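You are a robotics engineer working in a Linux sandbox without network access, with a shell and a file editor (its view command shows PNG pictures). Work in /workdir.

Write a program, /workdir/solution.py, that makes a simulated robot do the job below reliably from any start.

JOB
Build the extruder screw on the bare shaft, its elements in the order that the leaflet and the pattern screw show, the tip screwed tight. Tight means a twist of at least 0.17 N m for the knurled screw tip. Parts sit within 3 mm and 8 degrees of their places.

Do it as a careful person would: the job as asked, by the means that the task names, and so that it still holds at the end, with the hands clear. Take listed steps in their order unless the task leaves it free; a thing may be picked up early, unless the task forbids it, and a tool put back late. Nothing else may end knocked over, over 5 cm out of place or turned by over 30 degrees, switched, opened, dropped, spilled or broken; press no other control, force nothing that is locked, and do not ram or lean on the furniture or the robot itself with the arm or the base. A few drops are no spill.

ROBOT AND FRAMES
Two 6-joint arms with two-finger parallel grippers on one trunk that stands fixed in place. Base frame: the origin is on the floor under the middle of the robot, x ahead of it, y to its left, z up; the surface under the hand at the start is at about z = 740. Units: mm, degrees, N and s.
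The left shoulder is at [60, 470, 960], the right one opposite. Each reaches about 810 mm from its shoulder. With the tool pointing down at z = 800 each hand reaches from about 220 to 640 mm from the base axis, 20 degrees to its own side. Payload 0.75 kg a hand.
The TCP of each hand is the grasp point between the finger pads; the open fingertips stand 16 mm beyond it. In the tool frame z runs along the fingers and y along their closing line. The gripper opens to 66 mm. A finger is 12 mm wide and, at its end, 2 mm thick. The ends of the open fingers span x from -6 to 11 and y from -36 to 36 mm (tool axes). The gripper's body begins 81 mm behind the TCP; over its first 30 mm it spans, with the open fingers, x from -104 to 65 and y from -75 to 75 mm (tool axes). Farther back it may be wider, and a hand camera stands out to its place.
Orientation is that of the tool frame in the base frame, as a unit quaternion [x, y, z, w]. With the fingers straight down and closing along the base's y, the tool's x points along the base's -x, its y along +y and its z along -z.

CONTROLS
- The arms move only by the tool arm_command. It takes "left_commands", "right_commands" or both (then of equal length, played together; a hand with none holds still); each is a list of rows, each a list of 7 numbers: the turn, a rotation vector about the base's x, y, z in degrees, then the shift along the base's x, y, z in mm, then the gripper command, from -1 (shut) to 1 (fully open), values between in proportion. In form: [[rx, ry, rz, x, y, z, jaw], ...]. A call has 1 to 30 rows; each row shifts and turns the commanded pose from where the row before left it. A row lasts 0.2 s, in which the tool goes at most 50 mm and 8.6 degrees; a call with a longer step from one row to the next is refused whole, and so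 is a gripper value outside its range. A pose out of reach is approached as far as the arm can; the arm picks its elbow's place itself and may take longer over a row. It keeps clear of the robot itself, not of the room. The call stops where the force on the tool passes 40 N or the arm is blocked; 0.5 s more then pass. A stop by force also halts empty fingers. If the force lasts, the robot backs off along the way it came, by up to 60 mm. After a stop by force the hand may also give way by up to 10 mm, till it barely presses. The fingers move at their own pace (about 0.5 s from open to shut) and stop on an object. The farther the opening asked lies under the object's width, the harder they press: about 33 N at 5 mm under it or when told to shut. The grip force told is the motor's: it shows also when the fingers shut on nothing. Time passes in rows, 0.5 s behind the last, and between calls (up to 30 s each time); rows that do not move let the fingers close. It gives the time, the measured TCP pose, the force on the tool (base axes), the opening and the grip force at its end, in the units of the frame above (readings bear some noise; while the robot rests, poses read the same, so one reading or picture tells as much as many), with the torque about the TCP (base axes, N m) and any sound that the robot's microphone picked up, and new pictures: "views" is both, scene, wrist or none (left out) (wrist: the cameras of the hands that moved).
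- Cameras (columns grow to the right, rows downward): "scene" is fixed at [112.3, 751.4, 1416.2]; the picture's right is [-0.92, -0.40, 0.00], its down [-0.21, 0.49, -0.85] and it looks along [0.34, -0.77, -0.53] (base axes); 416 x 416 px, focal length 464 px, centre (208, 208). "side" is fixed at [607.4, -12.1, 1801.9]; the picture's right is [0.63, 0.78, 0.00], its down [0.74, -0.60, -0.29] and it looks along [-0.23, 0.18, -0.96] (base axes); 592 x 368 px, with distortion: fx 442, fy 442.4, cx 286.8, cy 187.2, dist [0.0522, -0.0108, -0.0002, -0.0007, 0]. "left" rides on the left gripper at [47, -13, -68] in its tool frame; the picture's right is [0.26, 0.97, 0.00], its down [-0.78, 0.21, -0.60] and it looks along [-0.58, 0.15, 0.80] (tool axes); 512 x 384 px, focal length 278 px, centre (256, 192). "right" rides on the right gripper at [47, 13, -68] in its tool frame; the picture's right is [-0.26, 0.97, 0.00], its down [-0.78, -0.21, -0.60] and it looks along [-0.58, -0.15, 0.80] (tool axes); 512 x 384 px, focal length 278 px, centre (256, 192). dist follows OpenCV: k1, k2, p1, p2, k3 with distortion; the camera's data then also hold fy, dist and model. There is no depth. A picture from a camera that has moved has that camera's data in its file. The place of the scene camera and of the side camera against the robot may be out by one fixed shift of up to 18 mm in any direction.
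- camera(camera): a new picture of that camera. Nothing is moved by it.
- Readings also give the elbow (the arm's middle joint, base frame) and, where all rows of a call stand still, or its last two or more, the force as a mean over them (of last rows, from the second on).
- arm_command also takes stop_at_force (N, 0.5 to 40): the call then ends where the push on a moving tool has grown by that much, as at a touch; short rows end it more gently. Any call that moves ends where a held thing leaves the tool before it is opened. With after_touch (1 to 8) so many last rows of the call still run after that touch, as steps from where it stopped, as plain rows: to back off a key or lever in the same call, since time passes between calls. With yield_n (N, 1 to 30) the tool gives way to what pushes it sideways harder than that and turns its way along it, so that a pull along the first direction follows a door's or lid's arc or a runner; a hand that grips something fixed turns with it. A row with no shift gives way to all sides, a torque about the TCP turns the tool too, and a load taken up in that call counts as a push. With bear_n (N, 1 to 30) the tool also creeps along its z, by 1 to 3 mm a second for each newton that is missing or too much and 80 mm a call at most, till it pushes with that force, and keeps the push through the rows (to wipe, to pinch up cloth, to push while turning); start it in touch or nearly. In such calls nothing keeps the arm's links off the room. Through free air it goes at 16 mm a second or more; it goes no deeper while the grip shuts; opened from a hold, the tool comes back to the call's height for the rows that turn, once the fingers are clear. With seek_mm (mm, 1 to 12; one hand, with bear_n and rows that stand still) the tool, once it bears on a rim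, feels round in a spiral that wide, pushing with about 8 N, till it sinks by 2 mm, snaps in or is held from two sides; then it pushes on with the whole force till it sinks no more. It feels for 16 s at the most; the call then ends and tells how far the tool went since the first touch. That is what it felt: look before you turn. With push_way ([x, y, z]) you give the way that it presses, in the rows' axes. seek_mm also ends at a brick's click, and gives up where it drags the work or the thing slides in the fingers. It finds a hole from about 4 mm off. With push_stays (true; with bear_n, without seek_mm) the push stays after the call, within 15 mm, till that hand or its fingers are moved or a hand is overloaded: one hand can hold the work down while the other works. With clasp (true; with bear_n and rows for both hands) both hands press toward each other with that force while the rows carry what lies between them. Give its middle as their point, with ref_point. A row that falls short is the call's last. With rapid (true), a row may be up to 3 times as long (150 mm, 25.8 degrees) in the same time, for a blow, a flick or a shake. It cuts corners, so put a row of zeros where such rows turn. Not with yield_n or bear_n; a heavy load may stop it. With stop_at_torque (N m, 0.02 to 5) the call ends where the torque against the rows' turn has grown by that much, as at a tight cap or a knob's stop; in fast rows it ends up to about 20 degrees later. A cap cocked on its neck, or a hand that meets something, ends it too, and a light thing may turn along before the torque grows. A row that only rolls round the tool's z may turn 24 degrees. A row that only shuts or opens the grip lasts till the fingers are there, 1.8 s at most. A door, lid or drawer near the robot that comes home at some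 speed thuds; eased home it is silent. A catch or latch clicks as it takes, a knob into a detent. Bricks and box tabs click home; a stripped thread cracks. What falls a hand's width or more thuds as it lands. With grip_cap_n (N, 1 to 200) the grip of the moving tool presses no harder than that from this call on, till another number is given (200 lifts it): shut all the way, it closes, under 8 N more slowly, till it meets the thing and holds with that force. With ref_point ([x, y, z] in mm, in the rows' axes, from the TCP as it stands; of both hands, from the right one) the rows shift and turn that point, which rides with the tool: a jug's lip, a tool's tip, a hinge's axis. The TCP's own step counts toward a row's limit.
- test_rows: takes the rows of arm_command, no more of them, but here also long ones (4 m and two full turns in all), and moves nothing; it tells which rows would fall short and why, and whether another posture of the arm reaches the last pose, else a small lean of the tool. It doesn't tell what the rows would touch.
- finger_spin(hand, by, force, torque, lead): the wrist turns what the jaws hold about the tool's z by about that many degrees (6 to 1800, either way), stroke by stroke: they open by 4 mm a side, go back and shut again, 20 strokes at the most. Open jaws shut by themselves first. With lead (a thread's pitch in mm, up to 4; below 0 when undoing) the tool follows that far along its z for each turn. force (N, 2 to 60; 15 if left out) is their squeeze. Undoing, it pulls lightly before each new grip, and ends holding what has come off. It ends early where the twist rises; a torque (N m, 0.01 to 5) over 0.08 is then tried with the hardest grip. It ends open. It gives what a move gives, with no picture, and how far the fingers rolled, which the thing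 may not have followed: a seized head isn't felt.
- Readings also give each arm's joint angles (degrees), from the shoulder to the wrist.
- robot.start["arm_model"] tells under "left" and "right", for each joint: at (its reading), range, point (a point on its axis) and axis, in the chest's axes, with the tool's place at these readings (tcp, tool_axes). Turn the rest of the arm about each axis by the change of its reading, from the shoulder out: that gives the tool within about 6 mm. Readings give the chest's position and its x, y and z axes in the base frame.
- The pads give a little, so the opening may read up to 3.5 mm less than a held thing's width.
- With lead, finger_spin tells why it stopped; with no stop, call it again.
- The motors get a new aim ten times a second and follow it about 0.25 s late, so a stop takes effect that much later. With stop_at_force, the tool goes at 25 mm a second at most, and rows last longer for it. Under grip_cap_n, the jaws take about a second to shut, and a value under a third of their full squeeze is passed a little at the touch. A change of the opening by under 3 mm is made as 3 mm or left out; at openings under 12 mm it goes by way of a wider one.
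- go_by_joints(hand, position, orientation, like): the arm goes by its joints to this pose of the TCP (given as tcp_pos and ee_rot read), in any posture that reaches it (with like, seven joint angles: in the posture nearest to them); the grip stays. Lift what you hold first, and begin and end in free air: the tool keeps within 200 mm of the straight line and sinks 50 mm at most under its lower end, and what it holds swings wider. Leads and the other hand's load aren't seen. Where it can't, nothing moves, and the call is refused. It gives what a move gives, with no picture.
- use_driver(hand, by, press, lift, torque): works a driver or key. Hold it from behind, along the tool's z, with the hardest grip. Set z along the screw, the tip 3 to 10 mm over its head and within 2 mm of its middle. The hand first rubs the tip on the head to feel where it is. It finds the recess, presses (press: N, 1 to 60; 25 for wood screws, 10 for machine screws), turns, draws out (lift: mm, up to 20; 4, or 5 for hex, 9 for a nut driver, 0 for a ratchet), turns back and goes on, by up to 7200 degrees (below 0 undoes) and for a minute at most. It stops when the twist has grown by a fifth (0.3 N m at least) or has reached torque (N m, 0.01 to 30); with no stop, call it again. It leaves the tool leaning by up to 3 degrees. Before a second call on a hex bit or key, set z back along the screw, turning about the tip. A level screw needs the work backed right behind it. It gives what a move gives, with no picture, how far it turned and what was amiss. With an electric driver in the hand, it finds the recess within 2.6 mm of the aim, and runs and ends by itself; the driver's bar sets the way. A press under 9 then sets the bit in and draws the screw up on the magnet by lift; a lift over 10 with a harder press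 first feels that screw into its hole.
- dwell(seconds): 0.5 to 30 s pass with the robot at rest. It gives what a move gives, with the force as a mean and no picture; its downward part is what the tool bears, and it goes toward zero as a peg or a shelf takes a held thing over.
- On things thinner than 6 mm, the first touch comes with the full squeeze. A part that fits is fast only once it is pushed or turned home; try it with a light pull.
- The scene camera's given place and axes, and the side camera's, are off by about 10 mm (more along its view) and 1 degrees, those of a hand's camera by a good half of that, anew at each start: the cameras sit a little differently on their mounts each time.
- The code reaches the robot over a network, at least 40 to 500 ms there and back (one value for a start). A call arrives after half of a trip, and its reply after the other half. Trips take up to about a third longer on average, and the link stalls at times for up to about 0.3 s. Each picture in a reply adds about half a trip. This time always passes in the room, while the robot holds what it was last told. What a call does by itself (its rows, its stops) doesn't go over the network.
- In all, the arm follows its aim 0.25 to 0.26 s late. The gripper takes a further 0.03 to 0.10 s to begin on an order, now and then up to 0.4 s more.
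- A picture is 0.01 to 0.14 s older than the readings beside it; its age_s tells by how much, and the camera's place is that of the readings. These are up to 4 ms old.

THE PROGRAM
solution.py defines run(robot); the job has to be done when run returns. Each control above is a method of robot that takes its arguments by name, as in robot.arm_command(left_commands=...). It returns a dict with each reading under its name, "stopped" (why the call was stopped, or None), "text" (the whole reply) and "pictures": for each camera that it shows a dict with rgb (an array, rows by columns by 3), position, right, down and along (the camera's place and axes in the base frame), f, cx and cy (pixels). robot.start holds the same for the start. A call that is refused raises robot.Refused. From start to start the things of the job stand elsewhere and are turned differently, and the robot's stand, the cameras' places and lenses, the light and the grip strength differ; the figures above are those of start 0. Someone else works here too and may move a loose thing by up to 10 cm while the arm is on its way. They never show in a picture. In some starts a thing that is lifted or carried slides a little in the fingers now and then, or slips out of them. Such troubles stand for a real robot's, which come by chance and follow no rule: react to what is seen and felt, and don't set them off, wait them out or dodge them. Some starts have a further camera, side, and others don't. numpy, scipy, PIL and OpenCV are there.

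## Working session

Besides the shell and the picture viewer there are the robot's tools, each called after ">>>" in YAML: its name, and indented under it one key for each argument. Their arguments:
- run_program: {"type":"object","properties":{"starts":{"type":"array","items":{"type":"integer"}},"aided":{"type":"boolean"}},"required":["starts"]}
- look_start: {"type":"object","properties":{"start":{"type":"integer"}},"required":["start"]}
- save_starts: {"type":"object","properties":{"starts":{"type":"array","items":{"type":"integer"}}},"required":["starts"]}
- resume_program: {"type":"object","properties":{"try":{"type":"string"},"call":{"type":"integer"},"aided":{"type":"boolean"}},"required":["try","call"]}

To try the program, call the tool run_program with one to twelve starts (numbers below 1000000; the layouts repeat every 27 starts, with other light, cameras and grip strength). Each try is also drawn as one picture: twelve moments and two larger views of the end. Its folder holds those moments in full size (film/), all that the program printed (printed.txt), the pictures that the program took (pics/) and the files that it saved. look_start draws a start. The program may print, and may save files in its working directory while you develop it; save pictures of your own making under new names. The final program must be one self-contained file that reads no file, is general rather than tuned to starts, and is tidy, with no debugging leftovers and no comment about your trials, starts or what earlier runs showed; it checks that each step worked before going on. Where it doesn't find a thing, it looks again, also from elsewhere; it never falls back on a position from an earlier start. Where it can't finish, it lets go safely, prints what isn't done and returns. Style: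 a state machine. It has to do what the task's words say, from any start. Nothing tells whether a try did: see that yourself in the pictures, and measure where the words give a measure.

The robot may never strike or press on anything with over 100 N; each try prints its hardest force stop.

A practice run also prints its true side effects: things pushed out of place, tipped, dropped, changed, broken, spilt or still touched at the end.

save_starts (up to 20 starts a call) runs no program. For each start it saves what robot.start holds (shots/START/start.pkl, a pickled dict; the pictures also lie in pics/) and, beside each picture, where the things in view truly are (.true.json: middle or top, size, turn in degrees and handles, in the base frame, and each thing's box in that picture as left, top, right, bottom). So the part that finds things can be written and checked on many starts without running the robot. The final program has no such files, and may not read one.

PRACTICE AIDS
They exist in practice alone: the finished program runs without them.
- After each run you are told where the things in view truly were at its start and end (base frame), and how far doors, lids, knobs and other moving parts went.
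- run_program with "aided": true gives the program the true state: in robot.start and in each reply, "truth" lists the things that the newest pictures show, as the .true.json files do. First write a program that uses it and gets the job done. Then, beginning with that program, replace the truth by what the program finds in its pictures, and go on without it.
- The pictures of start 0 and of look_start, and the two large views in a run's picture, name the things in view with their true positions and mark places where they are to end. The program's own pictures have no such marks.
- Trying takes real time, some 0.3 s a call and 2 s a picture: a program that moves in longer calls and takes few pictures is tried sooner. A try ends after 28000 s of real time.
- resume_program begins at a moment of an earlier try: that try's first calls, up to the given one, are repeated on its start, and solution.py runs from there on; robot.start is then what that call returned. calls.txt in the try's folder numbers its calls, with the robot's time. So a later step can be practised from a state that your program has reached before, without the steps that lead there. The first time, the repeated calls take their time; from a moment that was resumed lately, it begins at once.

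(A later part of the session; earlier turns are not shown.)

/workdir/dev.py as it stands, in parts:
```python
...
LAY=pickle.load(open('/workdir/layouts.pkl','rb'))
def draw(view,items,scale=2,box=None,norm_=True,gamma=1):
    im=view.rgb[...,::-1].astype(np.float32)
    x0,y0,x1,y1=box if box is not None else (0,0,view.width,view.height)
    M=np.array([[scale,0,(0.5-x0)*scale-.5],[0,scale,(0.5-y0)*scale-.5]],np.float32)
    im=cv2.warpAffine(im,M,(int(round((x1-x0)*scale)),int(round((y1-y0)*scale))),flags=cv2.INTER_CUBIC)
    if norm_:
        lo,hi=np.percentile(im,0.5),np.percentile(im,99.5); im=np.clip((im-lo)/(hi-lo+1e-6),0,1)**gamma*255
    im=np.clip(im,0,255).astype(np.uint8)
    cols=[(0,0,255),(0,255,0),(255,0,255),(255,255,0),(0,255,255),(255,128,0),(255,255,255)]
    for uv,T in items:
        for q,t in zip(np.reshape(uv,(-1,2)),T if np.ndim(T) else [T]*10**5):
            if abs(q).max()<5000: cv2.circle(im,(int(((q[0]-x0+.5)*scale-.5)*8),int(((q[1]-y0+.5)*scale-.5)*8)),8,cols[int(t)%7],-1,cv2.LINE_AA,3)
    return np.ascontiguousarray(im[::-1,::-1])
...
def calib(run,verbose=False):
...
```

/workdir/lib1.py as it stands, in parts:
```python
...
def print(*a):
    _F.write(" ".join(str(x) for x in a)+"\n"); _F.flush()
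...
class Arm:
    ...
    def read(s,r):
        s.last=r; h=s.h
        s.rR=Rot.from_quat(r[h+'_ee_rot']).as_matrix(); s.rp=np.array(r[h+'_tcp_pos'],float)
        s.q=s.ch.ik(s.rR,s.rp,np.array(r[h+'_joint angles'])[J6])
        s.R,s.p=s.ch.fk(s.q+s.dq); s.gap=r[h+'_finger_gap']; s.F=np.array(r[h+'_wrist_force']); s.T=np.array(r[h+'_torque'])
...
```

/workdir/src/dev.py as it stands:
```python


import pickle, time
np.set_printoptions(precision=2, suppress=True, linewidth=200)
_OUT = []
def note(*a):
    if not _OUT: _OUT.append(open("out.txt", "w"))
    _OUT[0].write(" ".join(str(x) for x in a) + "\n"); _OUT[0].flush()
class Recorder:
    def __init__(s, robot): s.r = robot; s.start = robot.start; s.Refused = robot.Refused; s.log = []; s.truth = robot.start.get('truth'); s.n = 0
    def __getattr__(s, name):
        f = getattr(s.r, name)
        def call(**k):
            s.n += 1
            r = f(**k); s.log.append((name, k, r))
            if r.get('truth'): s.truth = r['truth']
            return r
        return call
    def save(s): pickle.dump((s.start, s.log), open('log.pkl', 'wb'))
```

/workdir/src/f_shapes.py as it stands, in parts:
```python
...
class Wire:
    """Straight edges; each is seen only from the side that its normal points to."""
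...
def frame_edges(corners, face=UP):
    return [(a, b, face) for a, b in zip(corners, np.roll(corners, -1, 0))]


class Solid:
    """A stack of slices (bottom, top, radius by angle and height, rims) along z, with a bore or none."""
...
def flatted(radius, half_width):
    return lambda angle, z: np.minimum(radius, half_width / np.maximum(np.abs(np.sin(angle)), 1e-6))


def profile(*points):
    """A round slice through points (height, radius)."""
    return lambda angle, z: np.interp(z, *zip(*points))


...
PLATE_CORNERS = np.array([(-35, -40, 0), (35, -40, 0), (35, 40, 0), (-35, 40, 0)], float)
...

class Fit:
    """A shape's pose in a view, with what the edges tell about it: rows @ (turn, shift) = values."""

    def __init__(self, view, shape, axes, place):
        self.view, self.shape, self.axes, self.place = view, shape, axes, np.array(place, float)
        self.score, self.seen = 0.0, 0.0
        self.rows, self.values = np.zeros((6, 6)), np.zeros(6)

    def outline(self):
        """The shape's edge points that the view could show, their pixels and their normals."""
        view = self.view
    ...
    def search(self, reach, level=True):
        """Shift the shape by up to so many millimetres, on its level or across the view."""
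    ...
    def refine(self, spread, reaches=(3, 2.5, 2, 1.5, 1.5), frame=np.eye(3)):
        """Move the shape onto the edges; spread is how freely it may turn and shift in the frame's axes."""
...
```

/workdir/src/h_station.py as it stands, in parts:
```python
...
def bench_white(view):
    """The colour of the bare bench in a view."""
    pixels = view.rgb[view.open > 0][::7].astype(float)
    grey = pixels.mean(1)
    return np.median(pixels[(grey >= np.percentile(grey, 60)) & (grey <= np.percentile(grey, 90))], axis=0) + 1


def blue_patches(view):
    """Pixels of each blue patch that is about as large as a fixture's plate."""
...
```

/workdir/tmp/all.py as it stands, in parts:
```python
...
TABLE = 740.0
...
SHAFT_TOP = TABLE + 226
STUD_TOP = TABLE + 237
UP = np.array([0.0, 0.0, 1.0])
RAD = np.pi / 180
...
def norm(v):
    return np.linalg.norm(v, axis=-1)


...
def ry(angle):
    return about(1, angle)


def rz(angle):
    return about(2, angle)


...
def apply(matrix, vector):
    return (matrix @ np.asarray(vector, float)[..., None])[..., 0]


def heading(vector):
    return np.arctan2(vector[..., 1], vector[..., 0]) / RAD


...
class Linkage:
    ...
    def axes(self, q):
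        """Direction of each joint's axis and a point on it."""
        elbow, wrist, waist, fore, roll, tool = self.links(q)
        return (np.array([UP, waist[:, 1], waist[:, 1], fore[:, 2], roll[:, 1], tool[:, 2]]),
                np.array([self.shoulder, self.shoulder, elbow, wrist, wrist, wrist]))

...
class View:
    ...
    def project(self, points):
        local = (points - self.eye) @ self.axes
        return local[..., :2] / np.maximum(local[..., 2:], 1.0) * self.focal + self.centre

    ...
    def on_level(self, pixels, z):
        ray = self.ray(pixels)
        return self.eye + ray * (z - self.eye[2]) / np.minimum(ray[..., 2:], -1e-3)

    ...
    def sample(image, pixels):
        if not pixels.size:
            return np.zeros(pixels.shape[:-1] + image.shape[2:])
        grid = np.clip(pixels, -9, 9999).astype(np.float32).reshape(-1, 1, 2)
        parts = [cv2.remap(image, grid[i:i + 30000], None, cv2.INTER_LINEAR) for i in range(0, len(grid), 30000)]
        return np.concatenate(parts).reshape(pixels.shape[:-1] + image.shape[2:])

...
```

View /workdir/tmp/m.png

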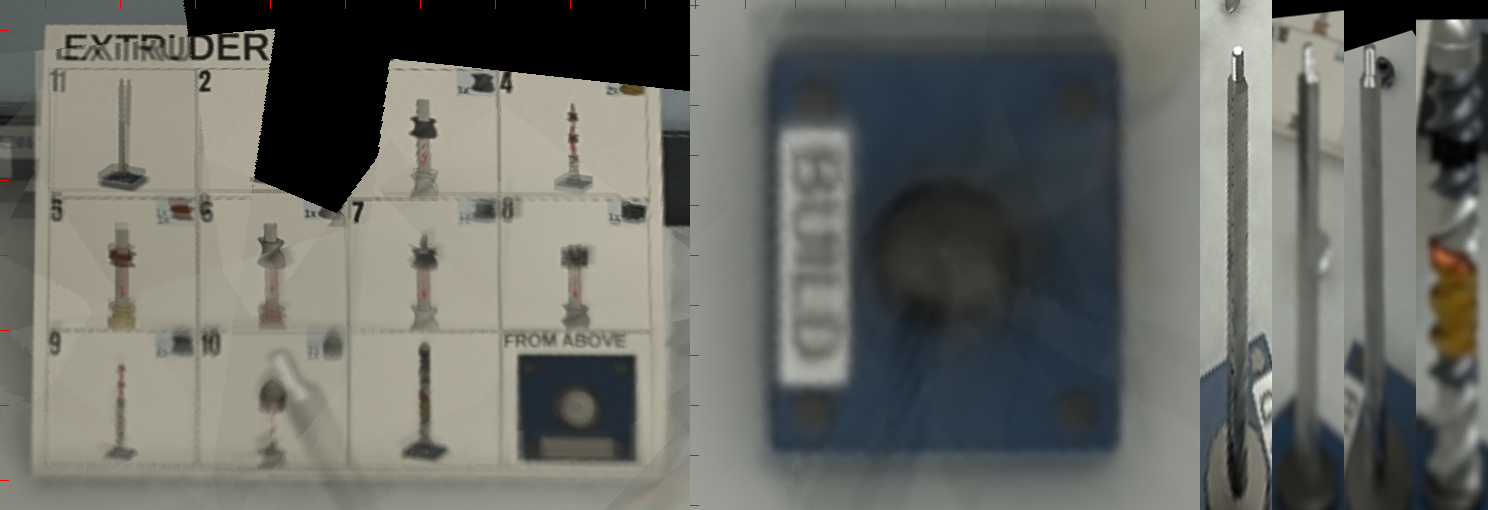

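```bash
cd /workdir && python - <<'E'
s=open('src/f_shapes.py').read()
s=s.replace('''

class Fit:''','''SHEET_LEAN = 62


def on_sheet(*points):
    """Points of the leaflet, given as (to the right, upward along the sheet) from the middle of its foot."""
    return np.array([(up * np.cos(SHEET_LEAN * RAD), -right, up * np.sin(SHEET_LEAN * RAD)) for right, up in points])


SHEET_FACE = ry(-SHEET_LEAN)[:, 2]
SHEET_CORNERS = on_sheet((-210, 0), (210, 0), (210, 299), (-210, 299))
SHEET_PANEL = on_sheet((113, 9), (193, 9), (193, 80), (113, 80))
SHEET = Wire(frame_edges(SHEET_CORNERS, SHEET_FACE) + 3 * frame_edges(SHEET_PANEL, SHEET_FACE)
             + [(*on_sheet((right, 6), (right, 271)), SHEET_FACE) for right in (-101, 0, 101)]
             + [(*on_sheet((-202, up), (202, up)), SHEET_FACE) for up in (96, 185)], 7)


def bare_shaft(stack_top):
    """The part of the shaft that stands out of the stack, about the top of its stud."""
    flats = flatted(5.5, 4.2)
    levels = [z - STUD_TOP for z in sorted({stack_top + 2, max(stack_top + 2, SHAFT_TOP - 60)}) if z < SHAFT_TOP - 8]
    levels.append(SHAFT_TOP - 4 - STUD_TOP)
    slices = [(a, b, lambda angle, z: flats(angle + np.pi / 2, z), (0, 0)) for a, b in zip(levels, levels[1:])]
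    return Solid(slices + [(SHAFT_TOP - STUD_TOP, 0, profile((0, 3.0)), (0, 1))], rise=1.0)


class Fit:''')
open('src/f_shapes.py','w').write(s)
E
cat >> src/h_station.py <<'E'


def fit_leaflet(view, centre, yaw):
    """Take a blue patch for the leaflet's view from above, and fit the sheet round it."""
    panel = SHEET_PANEL.mean(0)
    middle = view.on_level(view.project(centre), TABLE + panel[2])
    fits = sorted((Fit(view, SHEET, rz(yaw + more), middle - rz(yaw + more) @ panel).search(25)
                   for more in np.arange(-21, 21.1, 1.5)), key=lambda f: -f.score)
    return max((fit.refine([0.7, 0.7, 3, 8, 8, 3]) for fit in fits[:3]), key=lambda f: f.score)


def hide_hull(image, view, points):
    """Clear what a convex body covers in a view."""
    ahead = (points - view.eye) @ view.axes[:, 2] > 15
    if ahead.sum() > 2:
        pixels = np.clip(view.project(points[ahead]), -4000, 4000).astype(np.int32)
        cv2.fillConvexPoly(image, cv2.convexHull(pixels), 0)


def post_points(xy, bottom, top, radius):
    rim = apply(rz(np.arange(0, 360, 30)), [radius, 0, 0])
    return np.concatenate([rim + [xy[0], xy[1], z] for z in np.linspace(bottom, top, 8)])
E
cat > src/i_parts.py <<'E'


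# ---------------------------------------------------------------- finding the loose parts

CELL = 2.0
BENCH_GRID = np.stack(np.meshgrid(np.arange(150, 850, CELL), np.arange(-800, 800, CELL), [TABLE + 10], indexing="ij"), -1)[:, :, 0]


def disc_mean(image, outer, inner=0.0):
    reach = int(outer / CELL)
    radius = np.hypot(*np.mgrid[-reach:reach + 1, -reach:reach + 1]) * CELL
    kernel = ((radius <= outer) & (radius >= inner)).astype(np.float32)
    return cv2.filter2D(image.astype(np.float32), -1, kernel / kernel.sum(), borderType=cv2.BORDER_CONSTANT)


def well_seen(view, points, mask):
    """Which points a view shows from near enough and steeply enough."""
    away = points - view.eye
    return (view.sample(mask, view.project(points)) > 0.99) & (norm(away) < 640) & (-away[..., 2] > 0.5 * norm(away))


def find_spots(view, mask):
    """Places of small busy spots amid the plain bench, with their strength, and the map of plain bench."""
    pixels = view.project(BENCH_GRID)
    valid = well_seen(view, BENCH_GRID, mask)
    slope = np.sqrt((view.slope_x ** 2 + view.slope_y ** 2).mean(-1))
    grain = max(np.median(slope[view.open > 0]), 0.004)
    busy = view.sample(cv2.GaussianBlur(slope ** 2 / (slope ** 2 + (4 * grain) ** 2), (0, 0), 1.5), pixels) * valid
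    tint = view.sample(view.shade, pixels) - np.log(bench_white(view) + 18)
    plain = valid & (busy < 0.35) & (tint.mean(-1) > -0.55) & (np.ptp(tint, axis=-1) < 0.12)
    around = disc_mean(valid, 34, 24)
    calm = disc_mean(plain, 34, 24) / np.maximum(around, 0.01)
    strength = disc_mean(busy, 15) - disc_mean(busy, 34, 24) / np.maximum(around, 0.01)
    peaks = (strength == cv2.dilate(strength, np.ones((17, 17), np.uint8))) & (strength > 0.2)
    peaks &= (disc_mean(valid, 15) > 0.85) & (around > 0.4) & (calm > 0.5)
    return list(zip(BENCH_GRID[peaks], strength[peaks])), plain
E
cat > tmp/k.py <<'E'
from dev import *
ims=[]
for run in sorted(glob.glob('runs/021_*')):
    arms,V,at,plates=calib(run[5:]); s=int(run[14:]); yaw=heading(plates[0].axes[:,0]); LF=[]
    for v in V:
        for c in blue_patches(v):
            if min(norm(c-t.place) for t in plates)>50: LF.append(fit_leaflet(v,c,yaw))
    print(s,[(f.score.round(2),f.seen.round(2),f.place.round().tolist(),round(float(heading(f.axes[:,0])))) for f in LF].__repr__().replace('np.float64','').replace('np.float32',''))
    lf=max(LF,key=lambda f:f.score)
    T=np.array([t['centre'] for t in LAY[s] if t['size'][0]<40]); hits=[[] for t in T]; fp=[]; vis=np.zeros(len(T),int); t0=time.time()
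    for v in V:
        m=v.open.copy()
        for t in plates:
            hide_hull(m,v,post_points(t.place,750,996,17)); hide_hull(m,v,np.concatenate([PLATE_CORNERS*1.12,PLATE_CORNERS*1.12-10*UP])@t.axes.T+t.place)
        g=np.linspace(0,1,8)[:,None]; C=SHEET_CORNERS*[1,1.06,1.03]-[12,0,0]
        hide_hull(m,v,np.concatenate([a+(b-a)*g for a,b,_ in frame_edges(C)])@lf.axes.T+lf.place)
        S,plain=find_spots(v,m); vis+=well_seen(v,T,cv2.erode(m,np.ones((21,21),np.uint8)))
        for p,st in S:
            d=norm(T[:,:2]-p[:2])
            if d.min()<22: hits[d.argmin()].append((d.min(),st))
            else: fp.append((p[:2].tolist(),round(float(st),2)))
    print('  ',[f'{len(h)}/{n}' for h,n in zip(hits,vis)],np.percentile(np.concatenate([h for h in hits if h]),[5,50,95],axis=0).T.tolist().__repr__()[:0],np.percentile(np.concatenate([h for h in hits if h]),[5,50,95],axis=0).T.ravel(),'FP',fp,round(time.time()-t0,1))
E
./py tmp/k.py
```

```text
10 [((0.65), (0.41), [702.0, -192.0, 739.0], -42), ((0.6), (0.63), [690.0, -172.0, 740.0], -45), ((0.69), (0.37), [697.0, -174.0, 738.0], -46), ((0.64), (0.42), [689.0, -174.0, 743.0], -45)]
   ['7/4', '6/5', '6/4', '8/6', '7/8', '11/10', '9/7', '8/7', '9/9', '7/5', '3/2', '7/6']  [ 2.24  7.14 16.29  0.46  0.72  0.83] FP [([428.0, 224.0], 0.33), ([834.0, 506.0], 0.36), ([684.0, 486.0], 0.25), ([728.0, 520.0], 0.34), ([466.0, -108.0], 0.23), ([440.0, -80.0], 0.24), ([454.0, -88.0], 0.26), ([470.0, -106.0], 0.26), ([720.0, 502.0], 0.25), ([780.0, 554.0], 0.26), ([826.0, 520.0], 0.21), ([278.0, 680.0], 0.26), ([520.0, 582.0], 0.25), ([566.0, 592.0], 0.26), ([634.0, 422.0], 0.29), ([674.0, 458.0], 0.29), ([740.0, 526.0], 0.31), ([782.0, 548.0], 0.31), ([834.0, 494.0], 0.31), ([322.0, -246.0], 0.52), ([374.0, 166.0], 0.51),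 ([606.0, -406.0], 0.29), ([648.0, -446.0], 0.27), ([730.0, -98.0], 0.24), ([454.0, 224.0], 0.26), ([314.0, 90.0], 0.22), ([392.0, -50.0], 0.47), ([348.0, -710.0], 0.31), ([406.0, -682.0], 0.26), ([552.0, -348.0], 0.25), ([564.0, -654.0], 0.28)] 3.3
11 [((0.61), (0.73), [634.0, 166.0, 743.0], 1), ((0.63), (0.36), [640.0, 170.0, 740.0], -2), ((0.78), (0.31), [635.0, 170.0, 742.0], 0)]
   ['9/6', '10/6', '9/8', '9/6', '5/4', '7/5', '8/7', '0/7', '10/6', '8/8', '6/4', '7/5']  [ 1.14  5.19 18.19  0.51  0.7   0.81] FP [([484.0, 744.0], 0.23), ([640.0, 742.0], 0.27), ([646.0, 402.0], 0.32), ([706.0, 746.0], 0.33), ([766.0, 740.0], 0.21), ([828.0, 620.0], 0.21), ([364.0, 60.0], 0.37), ([194.0, 114.0], 0.25), ([196.0, 174.0], 0.26), ([548.0, -80.0], 0.22), ([200.0, -42.0], 0.21), ([202.0, 122.0], 0.23), ([202.0, 170.0], 0.23), ([202.0, 252.0], 0.21), ([202.0, 340.0], 0.2), ([202.0, 392.0], 0.2), ([374.0, 52.0], 0.21), ([202.0, -146.0], 0.31), ([206.0, 174.0], 0.28), ([208.0, 284.0], 0.32), ([560.0, -82.0], 0.28), ([210.0, 462.0], 0.3), ([384.0, 64.0], 0.25), ([396.0, 744.0], 0.27), ([406.0, 66.0], 0.25), ([652.0, 404.0], 0.25), ([204.0, 742.0], 0.24), ([206.0, 610.0], 0.22), ([524.0, 746.0], 0.21), ([250.0, 728.0], 0.27), ([284.0, 732.0], 0.29), ([354.0, 730.0], 0.32), ([504.0, 730.0], 0.33), ([540.0, 730.0], 0.3), ([586.0, 728.0], 0.3), ([608.0, 356.0], 0.22), ([832.0, 546.0], 0.29), ([834.0, 490.0], 0.28), ([200.0, -38.0], 0.26), ([202.0, 112.0], 0.24), ([204.0, 200.0], 0.21), ([204.0, 468.0], 0.28), ([206.0, 282.0], 0.28), ([402.0, 62.0], 0.23), ([758.0, -748.0], 0.4), ([588.0, -90.0], 0.2), ([196.0, -176.0], 0.3), ([394.0, 54.0], 0.25), ([550.0, 100.0], 0.25), ([204.0, -298.0], 0.32), ([204.0, -182.0], 0.3), ([208.0, 60.0], 0.3), ([440.0, -24.0], 0.21), ([576.0, -88.0], 0.21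), ([208.0, -482.0], 0.34), ([408.0, -68.0], 0.23), ([740.0, -434.0], 0.35), ([756.0, -574.0], 0.2), ([266.0, -730.0], 0.33), ([330.0, -740.0], 0.43), ([506.0, -740.0], 0.44), ([734.0, -462.0], 0.32), ([834.0, -312.0], 0.37), ([834.0, -270.0], 0.3), ([198.0, -54.0], 0.26), ([202.0, -196.0], 0.24), ([202.0, -150.0], 0.24), ([204.0, 180.0], 0.24), ([204.0, 266.0], 0.25), ([664.0, -54.0], 0.26), ([198.0, -478.0], 0.33), ([202.0, 96.0], 0.34), ([322.0, 132.0], 0.31), ([518.0, -162.0], 0.2), ([674.0, -54.0], 0.4)] 2.9
2 [((0.69), (0.51), [705.0, 225.0, 741.0], 7), ((0.58), (0.48), [712.0, 232.0, 738.0], 6)]
   ['7/5', '11/8', '7/5', '8/7', '7/5', '8/5', '9/8', '8/7', '6/4', '10/10', '12/8', '5/4']  [ 1.    5.74 16.66  0.49  0.69  0.79] FP [([502.0, 154.0], 0.73), ([692.0, 460.0], 0.34), ([242.0, 188.0], 0.34), ([570.0, 50.0], 0.44), ([648.0, -20.0], 0.45), ([688.0, 58.0], 0.23), ([242.0, 234.0], 0.35), ([316.0, 128.0], 0.35), ([252.0, 530.0], 0.35), ([254.0, 84.0], 0.36), ([258.0, 52.0], 0.38), ([528.0, -76.0], 0.4), ([698.0, 462.0], 0.23), ([250.0, 732.0], 0.23), ([252.0, 784.0], 0.26), ([320.0, 790.0], 0.26), ([240.0, 472.0], 0.61), ([244.0, 726.0], 0.2), ([532.0, -84.0], 0.27), ([252.0, 422.0], 0.25), ([256.0, -122.0], 0.34), ([278.0, -704.0], 0.25), ([622.0, -696.0], 0.37), ([836.0, -532.0], 0.26), ([244.0, -44.0], 0.23), ([244.0, 12.0], 0.3), ([248.0, -74.0], 0.22), ([258.0, -518.0], 0.31), ([398.0, -702.0], 0.36), ([654.0, -152.0], 0.21), ([254.0, -660.0], 0.24), ([248.0, -432.0], 0.27), ([314.0, -692.0], 0.39), ([834.0, -536.0], 0.36), ([252.0, -482.0], 0.25), ([252.0, -404.0], 0.28)] 3.1
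21 [((0.6), (0.65), [575.0, 259.0, 738.0], 1), ((0.71), (0.42), [569.0, 261.0, 740.0], 1), ((0.57), (0.6), [582.0, 273.0, 739.0], 0)]
   ['11/8', '9/4', '10/7', '7/7', '10/8', '7/7', '10/8', '7/5', '8/8', '9/7', '11/9', '6/4']  [ 1.41  5.   15.54  0.51  0.73  0.82] FP [([374.0, 788.0], 0.22), ([588.0, 498.0], 0.28), ([200.0, 46.0], 0.26), ([362.0, -48.0], 0.26), ([588.0, -24.0], 0.38), ([194.0, 196.0], 0.36), ([202.0, 208.0], 0.4), ([202.0, 260.0], 0.36), ([204.0, -198.0], 0.59), ([274.0, 148.0], 0.42), ([550.0, -32.0], 0.23), ([584.0, -32.0], 0.29), ([206.0, 416.0], 0.33), ([394.0, -38.0], 0.49), ([200.0, 612.0], 0.27), ([388.0, 788.0], 0.22), ([456.0, 788.0], 0.21), ([580.0, -30.0], 0.21), ([202.0, 436.0], 0.33), ([204.0, 480.0], 0.28), ([578.0, -26.0], 0.21), ([572.0, -704.0], 0.39), ([772.0, -702.0], 0.39), ([712.0, -536.0], 0.21), ([768.0, -312.0], 0.27), ([192.0, -178.0], 0.4), ([440.0, 46.0], 0.21), ([202.0, -188.0], 0.4), ([202.0, 158.0], 0.4), ([204.0, -296.0], 0.41), ([620.0, -102.0], 0.25), ([204.0, -466.0], 0.41), ([308.0, -24.0], 0.47), ([638.0, -686.0], 0.41), ([836.0, -240.0], 0.28), ([346.0, 272.0], 0.4), ([602.0, 42.0], 0.25), ([626.0, 52.0], 0.26), ([668.0, 44.0], 0.32), ([198.0, -496.0], 0.45), ([202.0, -438.0], 0.38), ([338.0, 134.0], 0.61)] 2.7
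24 [((0.68), (0.63), [673.0, 155.0, 740.0], 7), ((0.62), (0.41), [686.0, 164.0, 737.0], 6)]
   ['6/5', '11/7', '8/7', '6/6', '5/3', '10/9', '7/5', '11/10', '7/4', '6/6', '10/7', '8/8']  [ 1.41  5.83 15.    0.54  0.71  0.83] FP [([656.0, 386.0], 0.33), ([200.0, 22.0], 0.27), ([190.0, 188.0], 0.53), ([204.0, 404.0], 0.2), ([204.0, 282.0], 0.27), ([206.0, -204.0], 0.3), ([206.0, 202.0], 0.27), ([334.0, 98.0], 0.28), ([604.0, -80.0], 0.29), ([206.0, 444.0], 0.29), ([454.0, 66.0], 0.24), ([504.0, -68.0], 0.68), ([664.0, 388.0], 0.26), ([760.0, 386.0], 0.25), ([300.0, 744.0], 0.2), ([308.0, 734.0], 0.3), ([344.0, 732.0], 0.27), ([204.0, -252.0], 0.26), ([628.0, -78.0], 0.22), ([632.0, -76.0], 0.22), ([632.0, -750.0], 0.37), ([746.0, -756.0], 0.49), ([196.0, -42.0], 0.29), ([200.0, -80.0], 0.2), ([560.0, -132.0], 0.22), ([638.0, -88.0], 0.26), ([384.0, 0.0], 0.22), ([420.0, 56.0], 0.26), ([452.0, 56.0], 0.26), ([204.0, -304.0], 0.35), ([206.0, -174.0], 0.34), ([206.0, 120.0], 0.33), ([450.0, -58.0], 0.23), ([524.0, -332.0], 0.32), ([568.0, -130.0], 0.22), ([208.0, -480.0], 0.31), ([428.0, -64.0], 0.26), ([602.0, -204.0], 0.21), ([634.0, -204.0], 0.22), ([780.0, -468.0], 0.28), ([488.0, -740.0], 0.36), ([194.0, -76.0], 0.4), ([204.0, 258.0], 0.37), ([388.0, 14.0], 0.21), ([198.0, -456.0], 0.53), ([200.0, 90.0], 0.39), ([390.0, -26.0], 0.2), ([422.0, -64.0], 0.27)] 2.7
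7 [((0.62), (0.68), [762.0, 148.0, 743.0], -4), ((0.58), (0.61), [769.0, 158.0, 738.0], -4)]
   ['4/2', '6/5', '12/9', '12/8', '7/7', '10/7', '6/5', '4/4', '4/4', '11/8', '8/7', '6/7']  [ 1.19  5.   12.74  0.49  0.71  0.82] FP [([296.0, 746.0], 0.21), ([714.0, 748.0], 0.26), ([744.0, 748.0], 0.26), ([786.0, 382.0], 0.35), ([242.0, 128.0], 0.51), ([254.0, -26.0], 0.23), ([242.0, 230.0], 0.36), ([524.0, 366.0], 0.2), ([254.0, 548.0], 0.36), ([256.0, 22.0], 0.3), ([256.0, 50.0], 0.32), ([476.0, 64.0], 0.22), ([500.0, 64.0], 0.23), ([254.0, 700.0], 0.23), ([258.0, 732.0], 0.22), ([286.0, 748.0], 0.26), ([332.0, 748.0], 0.29), ([242.0, 454.0], 0.51), ([300.0, 732.0], 0.26), ([344.0, 734.0], 0.36), ([514.0, 734.0], 0.33), ([544.0, 730.0], 0.24), ([254.0, -114.0], 0.32), ([254.0, 408.0], 0.24), ([670.0, -748.0], 0.31), ([822.0, -612.0], 0.32), ([246.0, -124.0], 0.42), ([246.0, -44.0], 0.28), ([688.0, -86.0], 0.24), ([244.0, -208.0], 0.32), ([562.0, 146.0], 0.45), ([256.0, -580.0], 0.35), ([254.0, -626.0], 0.28), ([248.0, -556.0], 0.25), ([248.0, -498.0], 0.27), ([376.0, -736.0], 0.43), ([542.0, -734.0], 0.55), ([834.0, -484.0], 0.26), ([254.0, -534.0], 0.26), ([256.0, -468.0], 0.26)] 3.1
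```

```bash
cd /workdir && python - <<'E'
s=open('src/i_parts.py').read()
s=s[:s.index('def find_spots')]+'''def bench_maps(view, mask):
    """Maps of the bench from one view: where it is seen, where it is plain, and where a small thing stands."""
    pixels = view.project(BENCH_GRID)
    valid = well_seen(view, BENCH_GRID, mask)
    products = np.stack([(a * b).mean(-1) for a, b in ((view.slope_x, view.slope_x), (view.slope_y, view.slope_y),
                                                       (view.slope_x, view.slope_y))], -1)
    power = products[..., :1] + products[..., 1:2]
    products /= power + 16 * max(np.median(power[view.open > 0]), 1.6e-5)
    products = view.sample(cv2.GaussianBlur(products, (0, 0), 1.5), pixels) * valid[..., None]
    tint = view.sample(view.shade, pixels) - np.log(bench_white(view) + 18)
    plain = valid & (products[..., :2].sum(-1) < 0.35) & (tint.mean(-1) > -0.55) & (np.ptp(tint, axis=-1) < 0.12)

    def crossed(mean):
        return mean[..., 0] + mean[..., 1] - np.hypot(mean[..., 0] - mean[..., 1], 2 * mean[..., 2])

    around = np.maximum(disc_mean(valid, 34, 24), 0.01)
    spot = crossed(disc_mean(products, 16)) - crossed(disc_mean(products, 34, 24)) / around
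    calm = np.clip(disc_mean(plain, 34, 24) / around / 0.3, 0, 1)
    return (disc_mean(valid, 16) > 0.85) & (around > 0.35), plain, spot * calm


def find_spots(maps):
    """Places where the views agree on a small thing, the clearest first."""
    seen = sum(valid.astype(np.float32) for valid, _, _ in maps)
    spot = cv2.GaussianBlur(sum(valid * spot for valid, _, spot in maps) / np.maximum(seen, 1), (0, 0), 1.5)
    peaks = (spot == cv2.dilate(spot, np.ones((15, 15), np.uint8))) & (spot > 0.14)
    return sorted(zip(BENCH_GRID[peaks], spot[peaks]), key=lambda found: -found[1])
'''
open('src/i_parts.py','w').write(s)
s=open('tmp/k.py').read()
s=s.replace("    print(s,[(f","    0 and print(s,[(f")
s=s[:s.index("        S,plain=")]+'''        M.append(bench_maps(v,m))
    S=find_spots(M); d=np.array([norm(T[:,:2]-p[:2]).min() for p,_ in S]); st=np.array([x for _,x in S])
    print(s,'true',st[d<15],d[d<15].max().round(),'false',st[d>=15][:8],[p[:2].tolist() for (p,_),e in zip(S,d) if e>=15][:3],norm(T[:,:2]-plates[0].place[:2]).max().round())
'''
s=s.replace("hits=","M=[]; hits=")
open('tmp/k.py','w').write(s)
E
./py tmp/k.py
```

```text
10 true [0.64 0.59 0.58 0.56 0.56 0.53 0.51 0.48 0.48 0.47 0.41 0.41] 13.0 false [0.21 0.18 0.17] [[720.0, -394.0], [162.0, -602.0], [780.0, 552.0]] 246.0
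11 true [0.63 0.6  0.57 0.55 0.54 0.54 0.51 0.46 0.46 0.46 0.44 0.38] 10.0 false [0.33 0.31 0.23 0.22 0.22 0.2  0.18 0.18] [[654.0, -756.0], [164.0, 620.0], [752.0, -756.0]] 280.0
2 true [0.63 0.56 0.56 0.55 0.54 0.54 0.52 0.5  0.49 0.45 0.43 0.43] 12.0 false [0.28 0.24 0.24 0.2  0.19 0.17 0.16 0.16] [[242.0, 342.0], [240.0, -642.0], [558.0, -700.0]] 291.0
21 true [0.63 0.62 0.6  0.59 0.58 0.58 0.57 0.55 0.49 0.48 0.48] 4.0 false [0.45 0.36 0.27 0.19 0.18 0.18 0.17 0.17] [[488.0, -140.0], [822.0, -382.0], [164.0, -606.0]] 256.0
24 true [0.6  0.59 0.57 0.56 0.55 0.53 0.5  0.48 0.48 0.47 0.44 0.44] 9.0 false [0.34 0.32 0.25 0.19 0.19 0.16 0.16 0.15] [[192.0, 320.0], [532.0, -742.0], [368.0, -756.0]] 354.0
7 true [0.62 0.62 0.58 0.57 0.57 0.55 0.53 0.51 0.5  0.47 0.43 0.4 ] 6.0 false [0.22 0.18 0.17 0.16 0.15 0.15 0.15] [[242.0, -658.0], [416.0, -752.0], [520.0, -762.0]] 376.0
```

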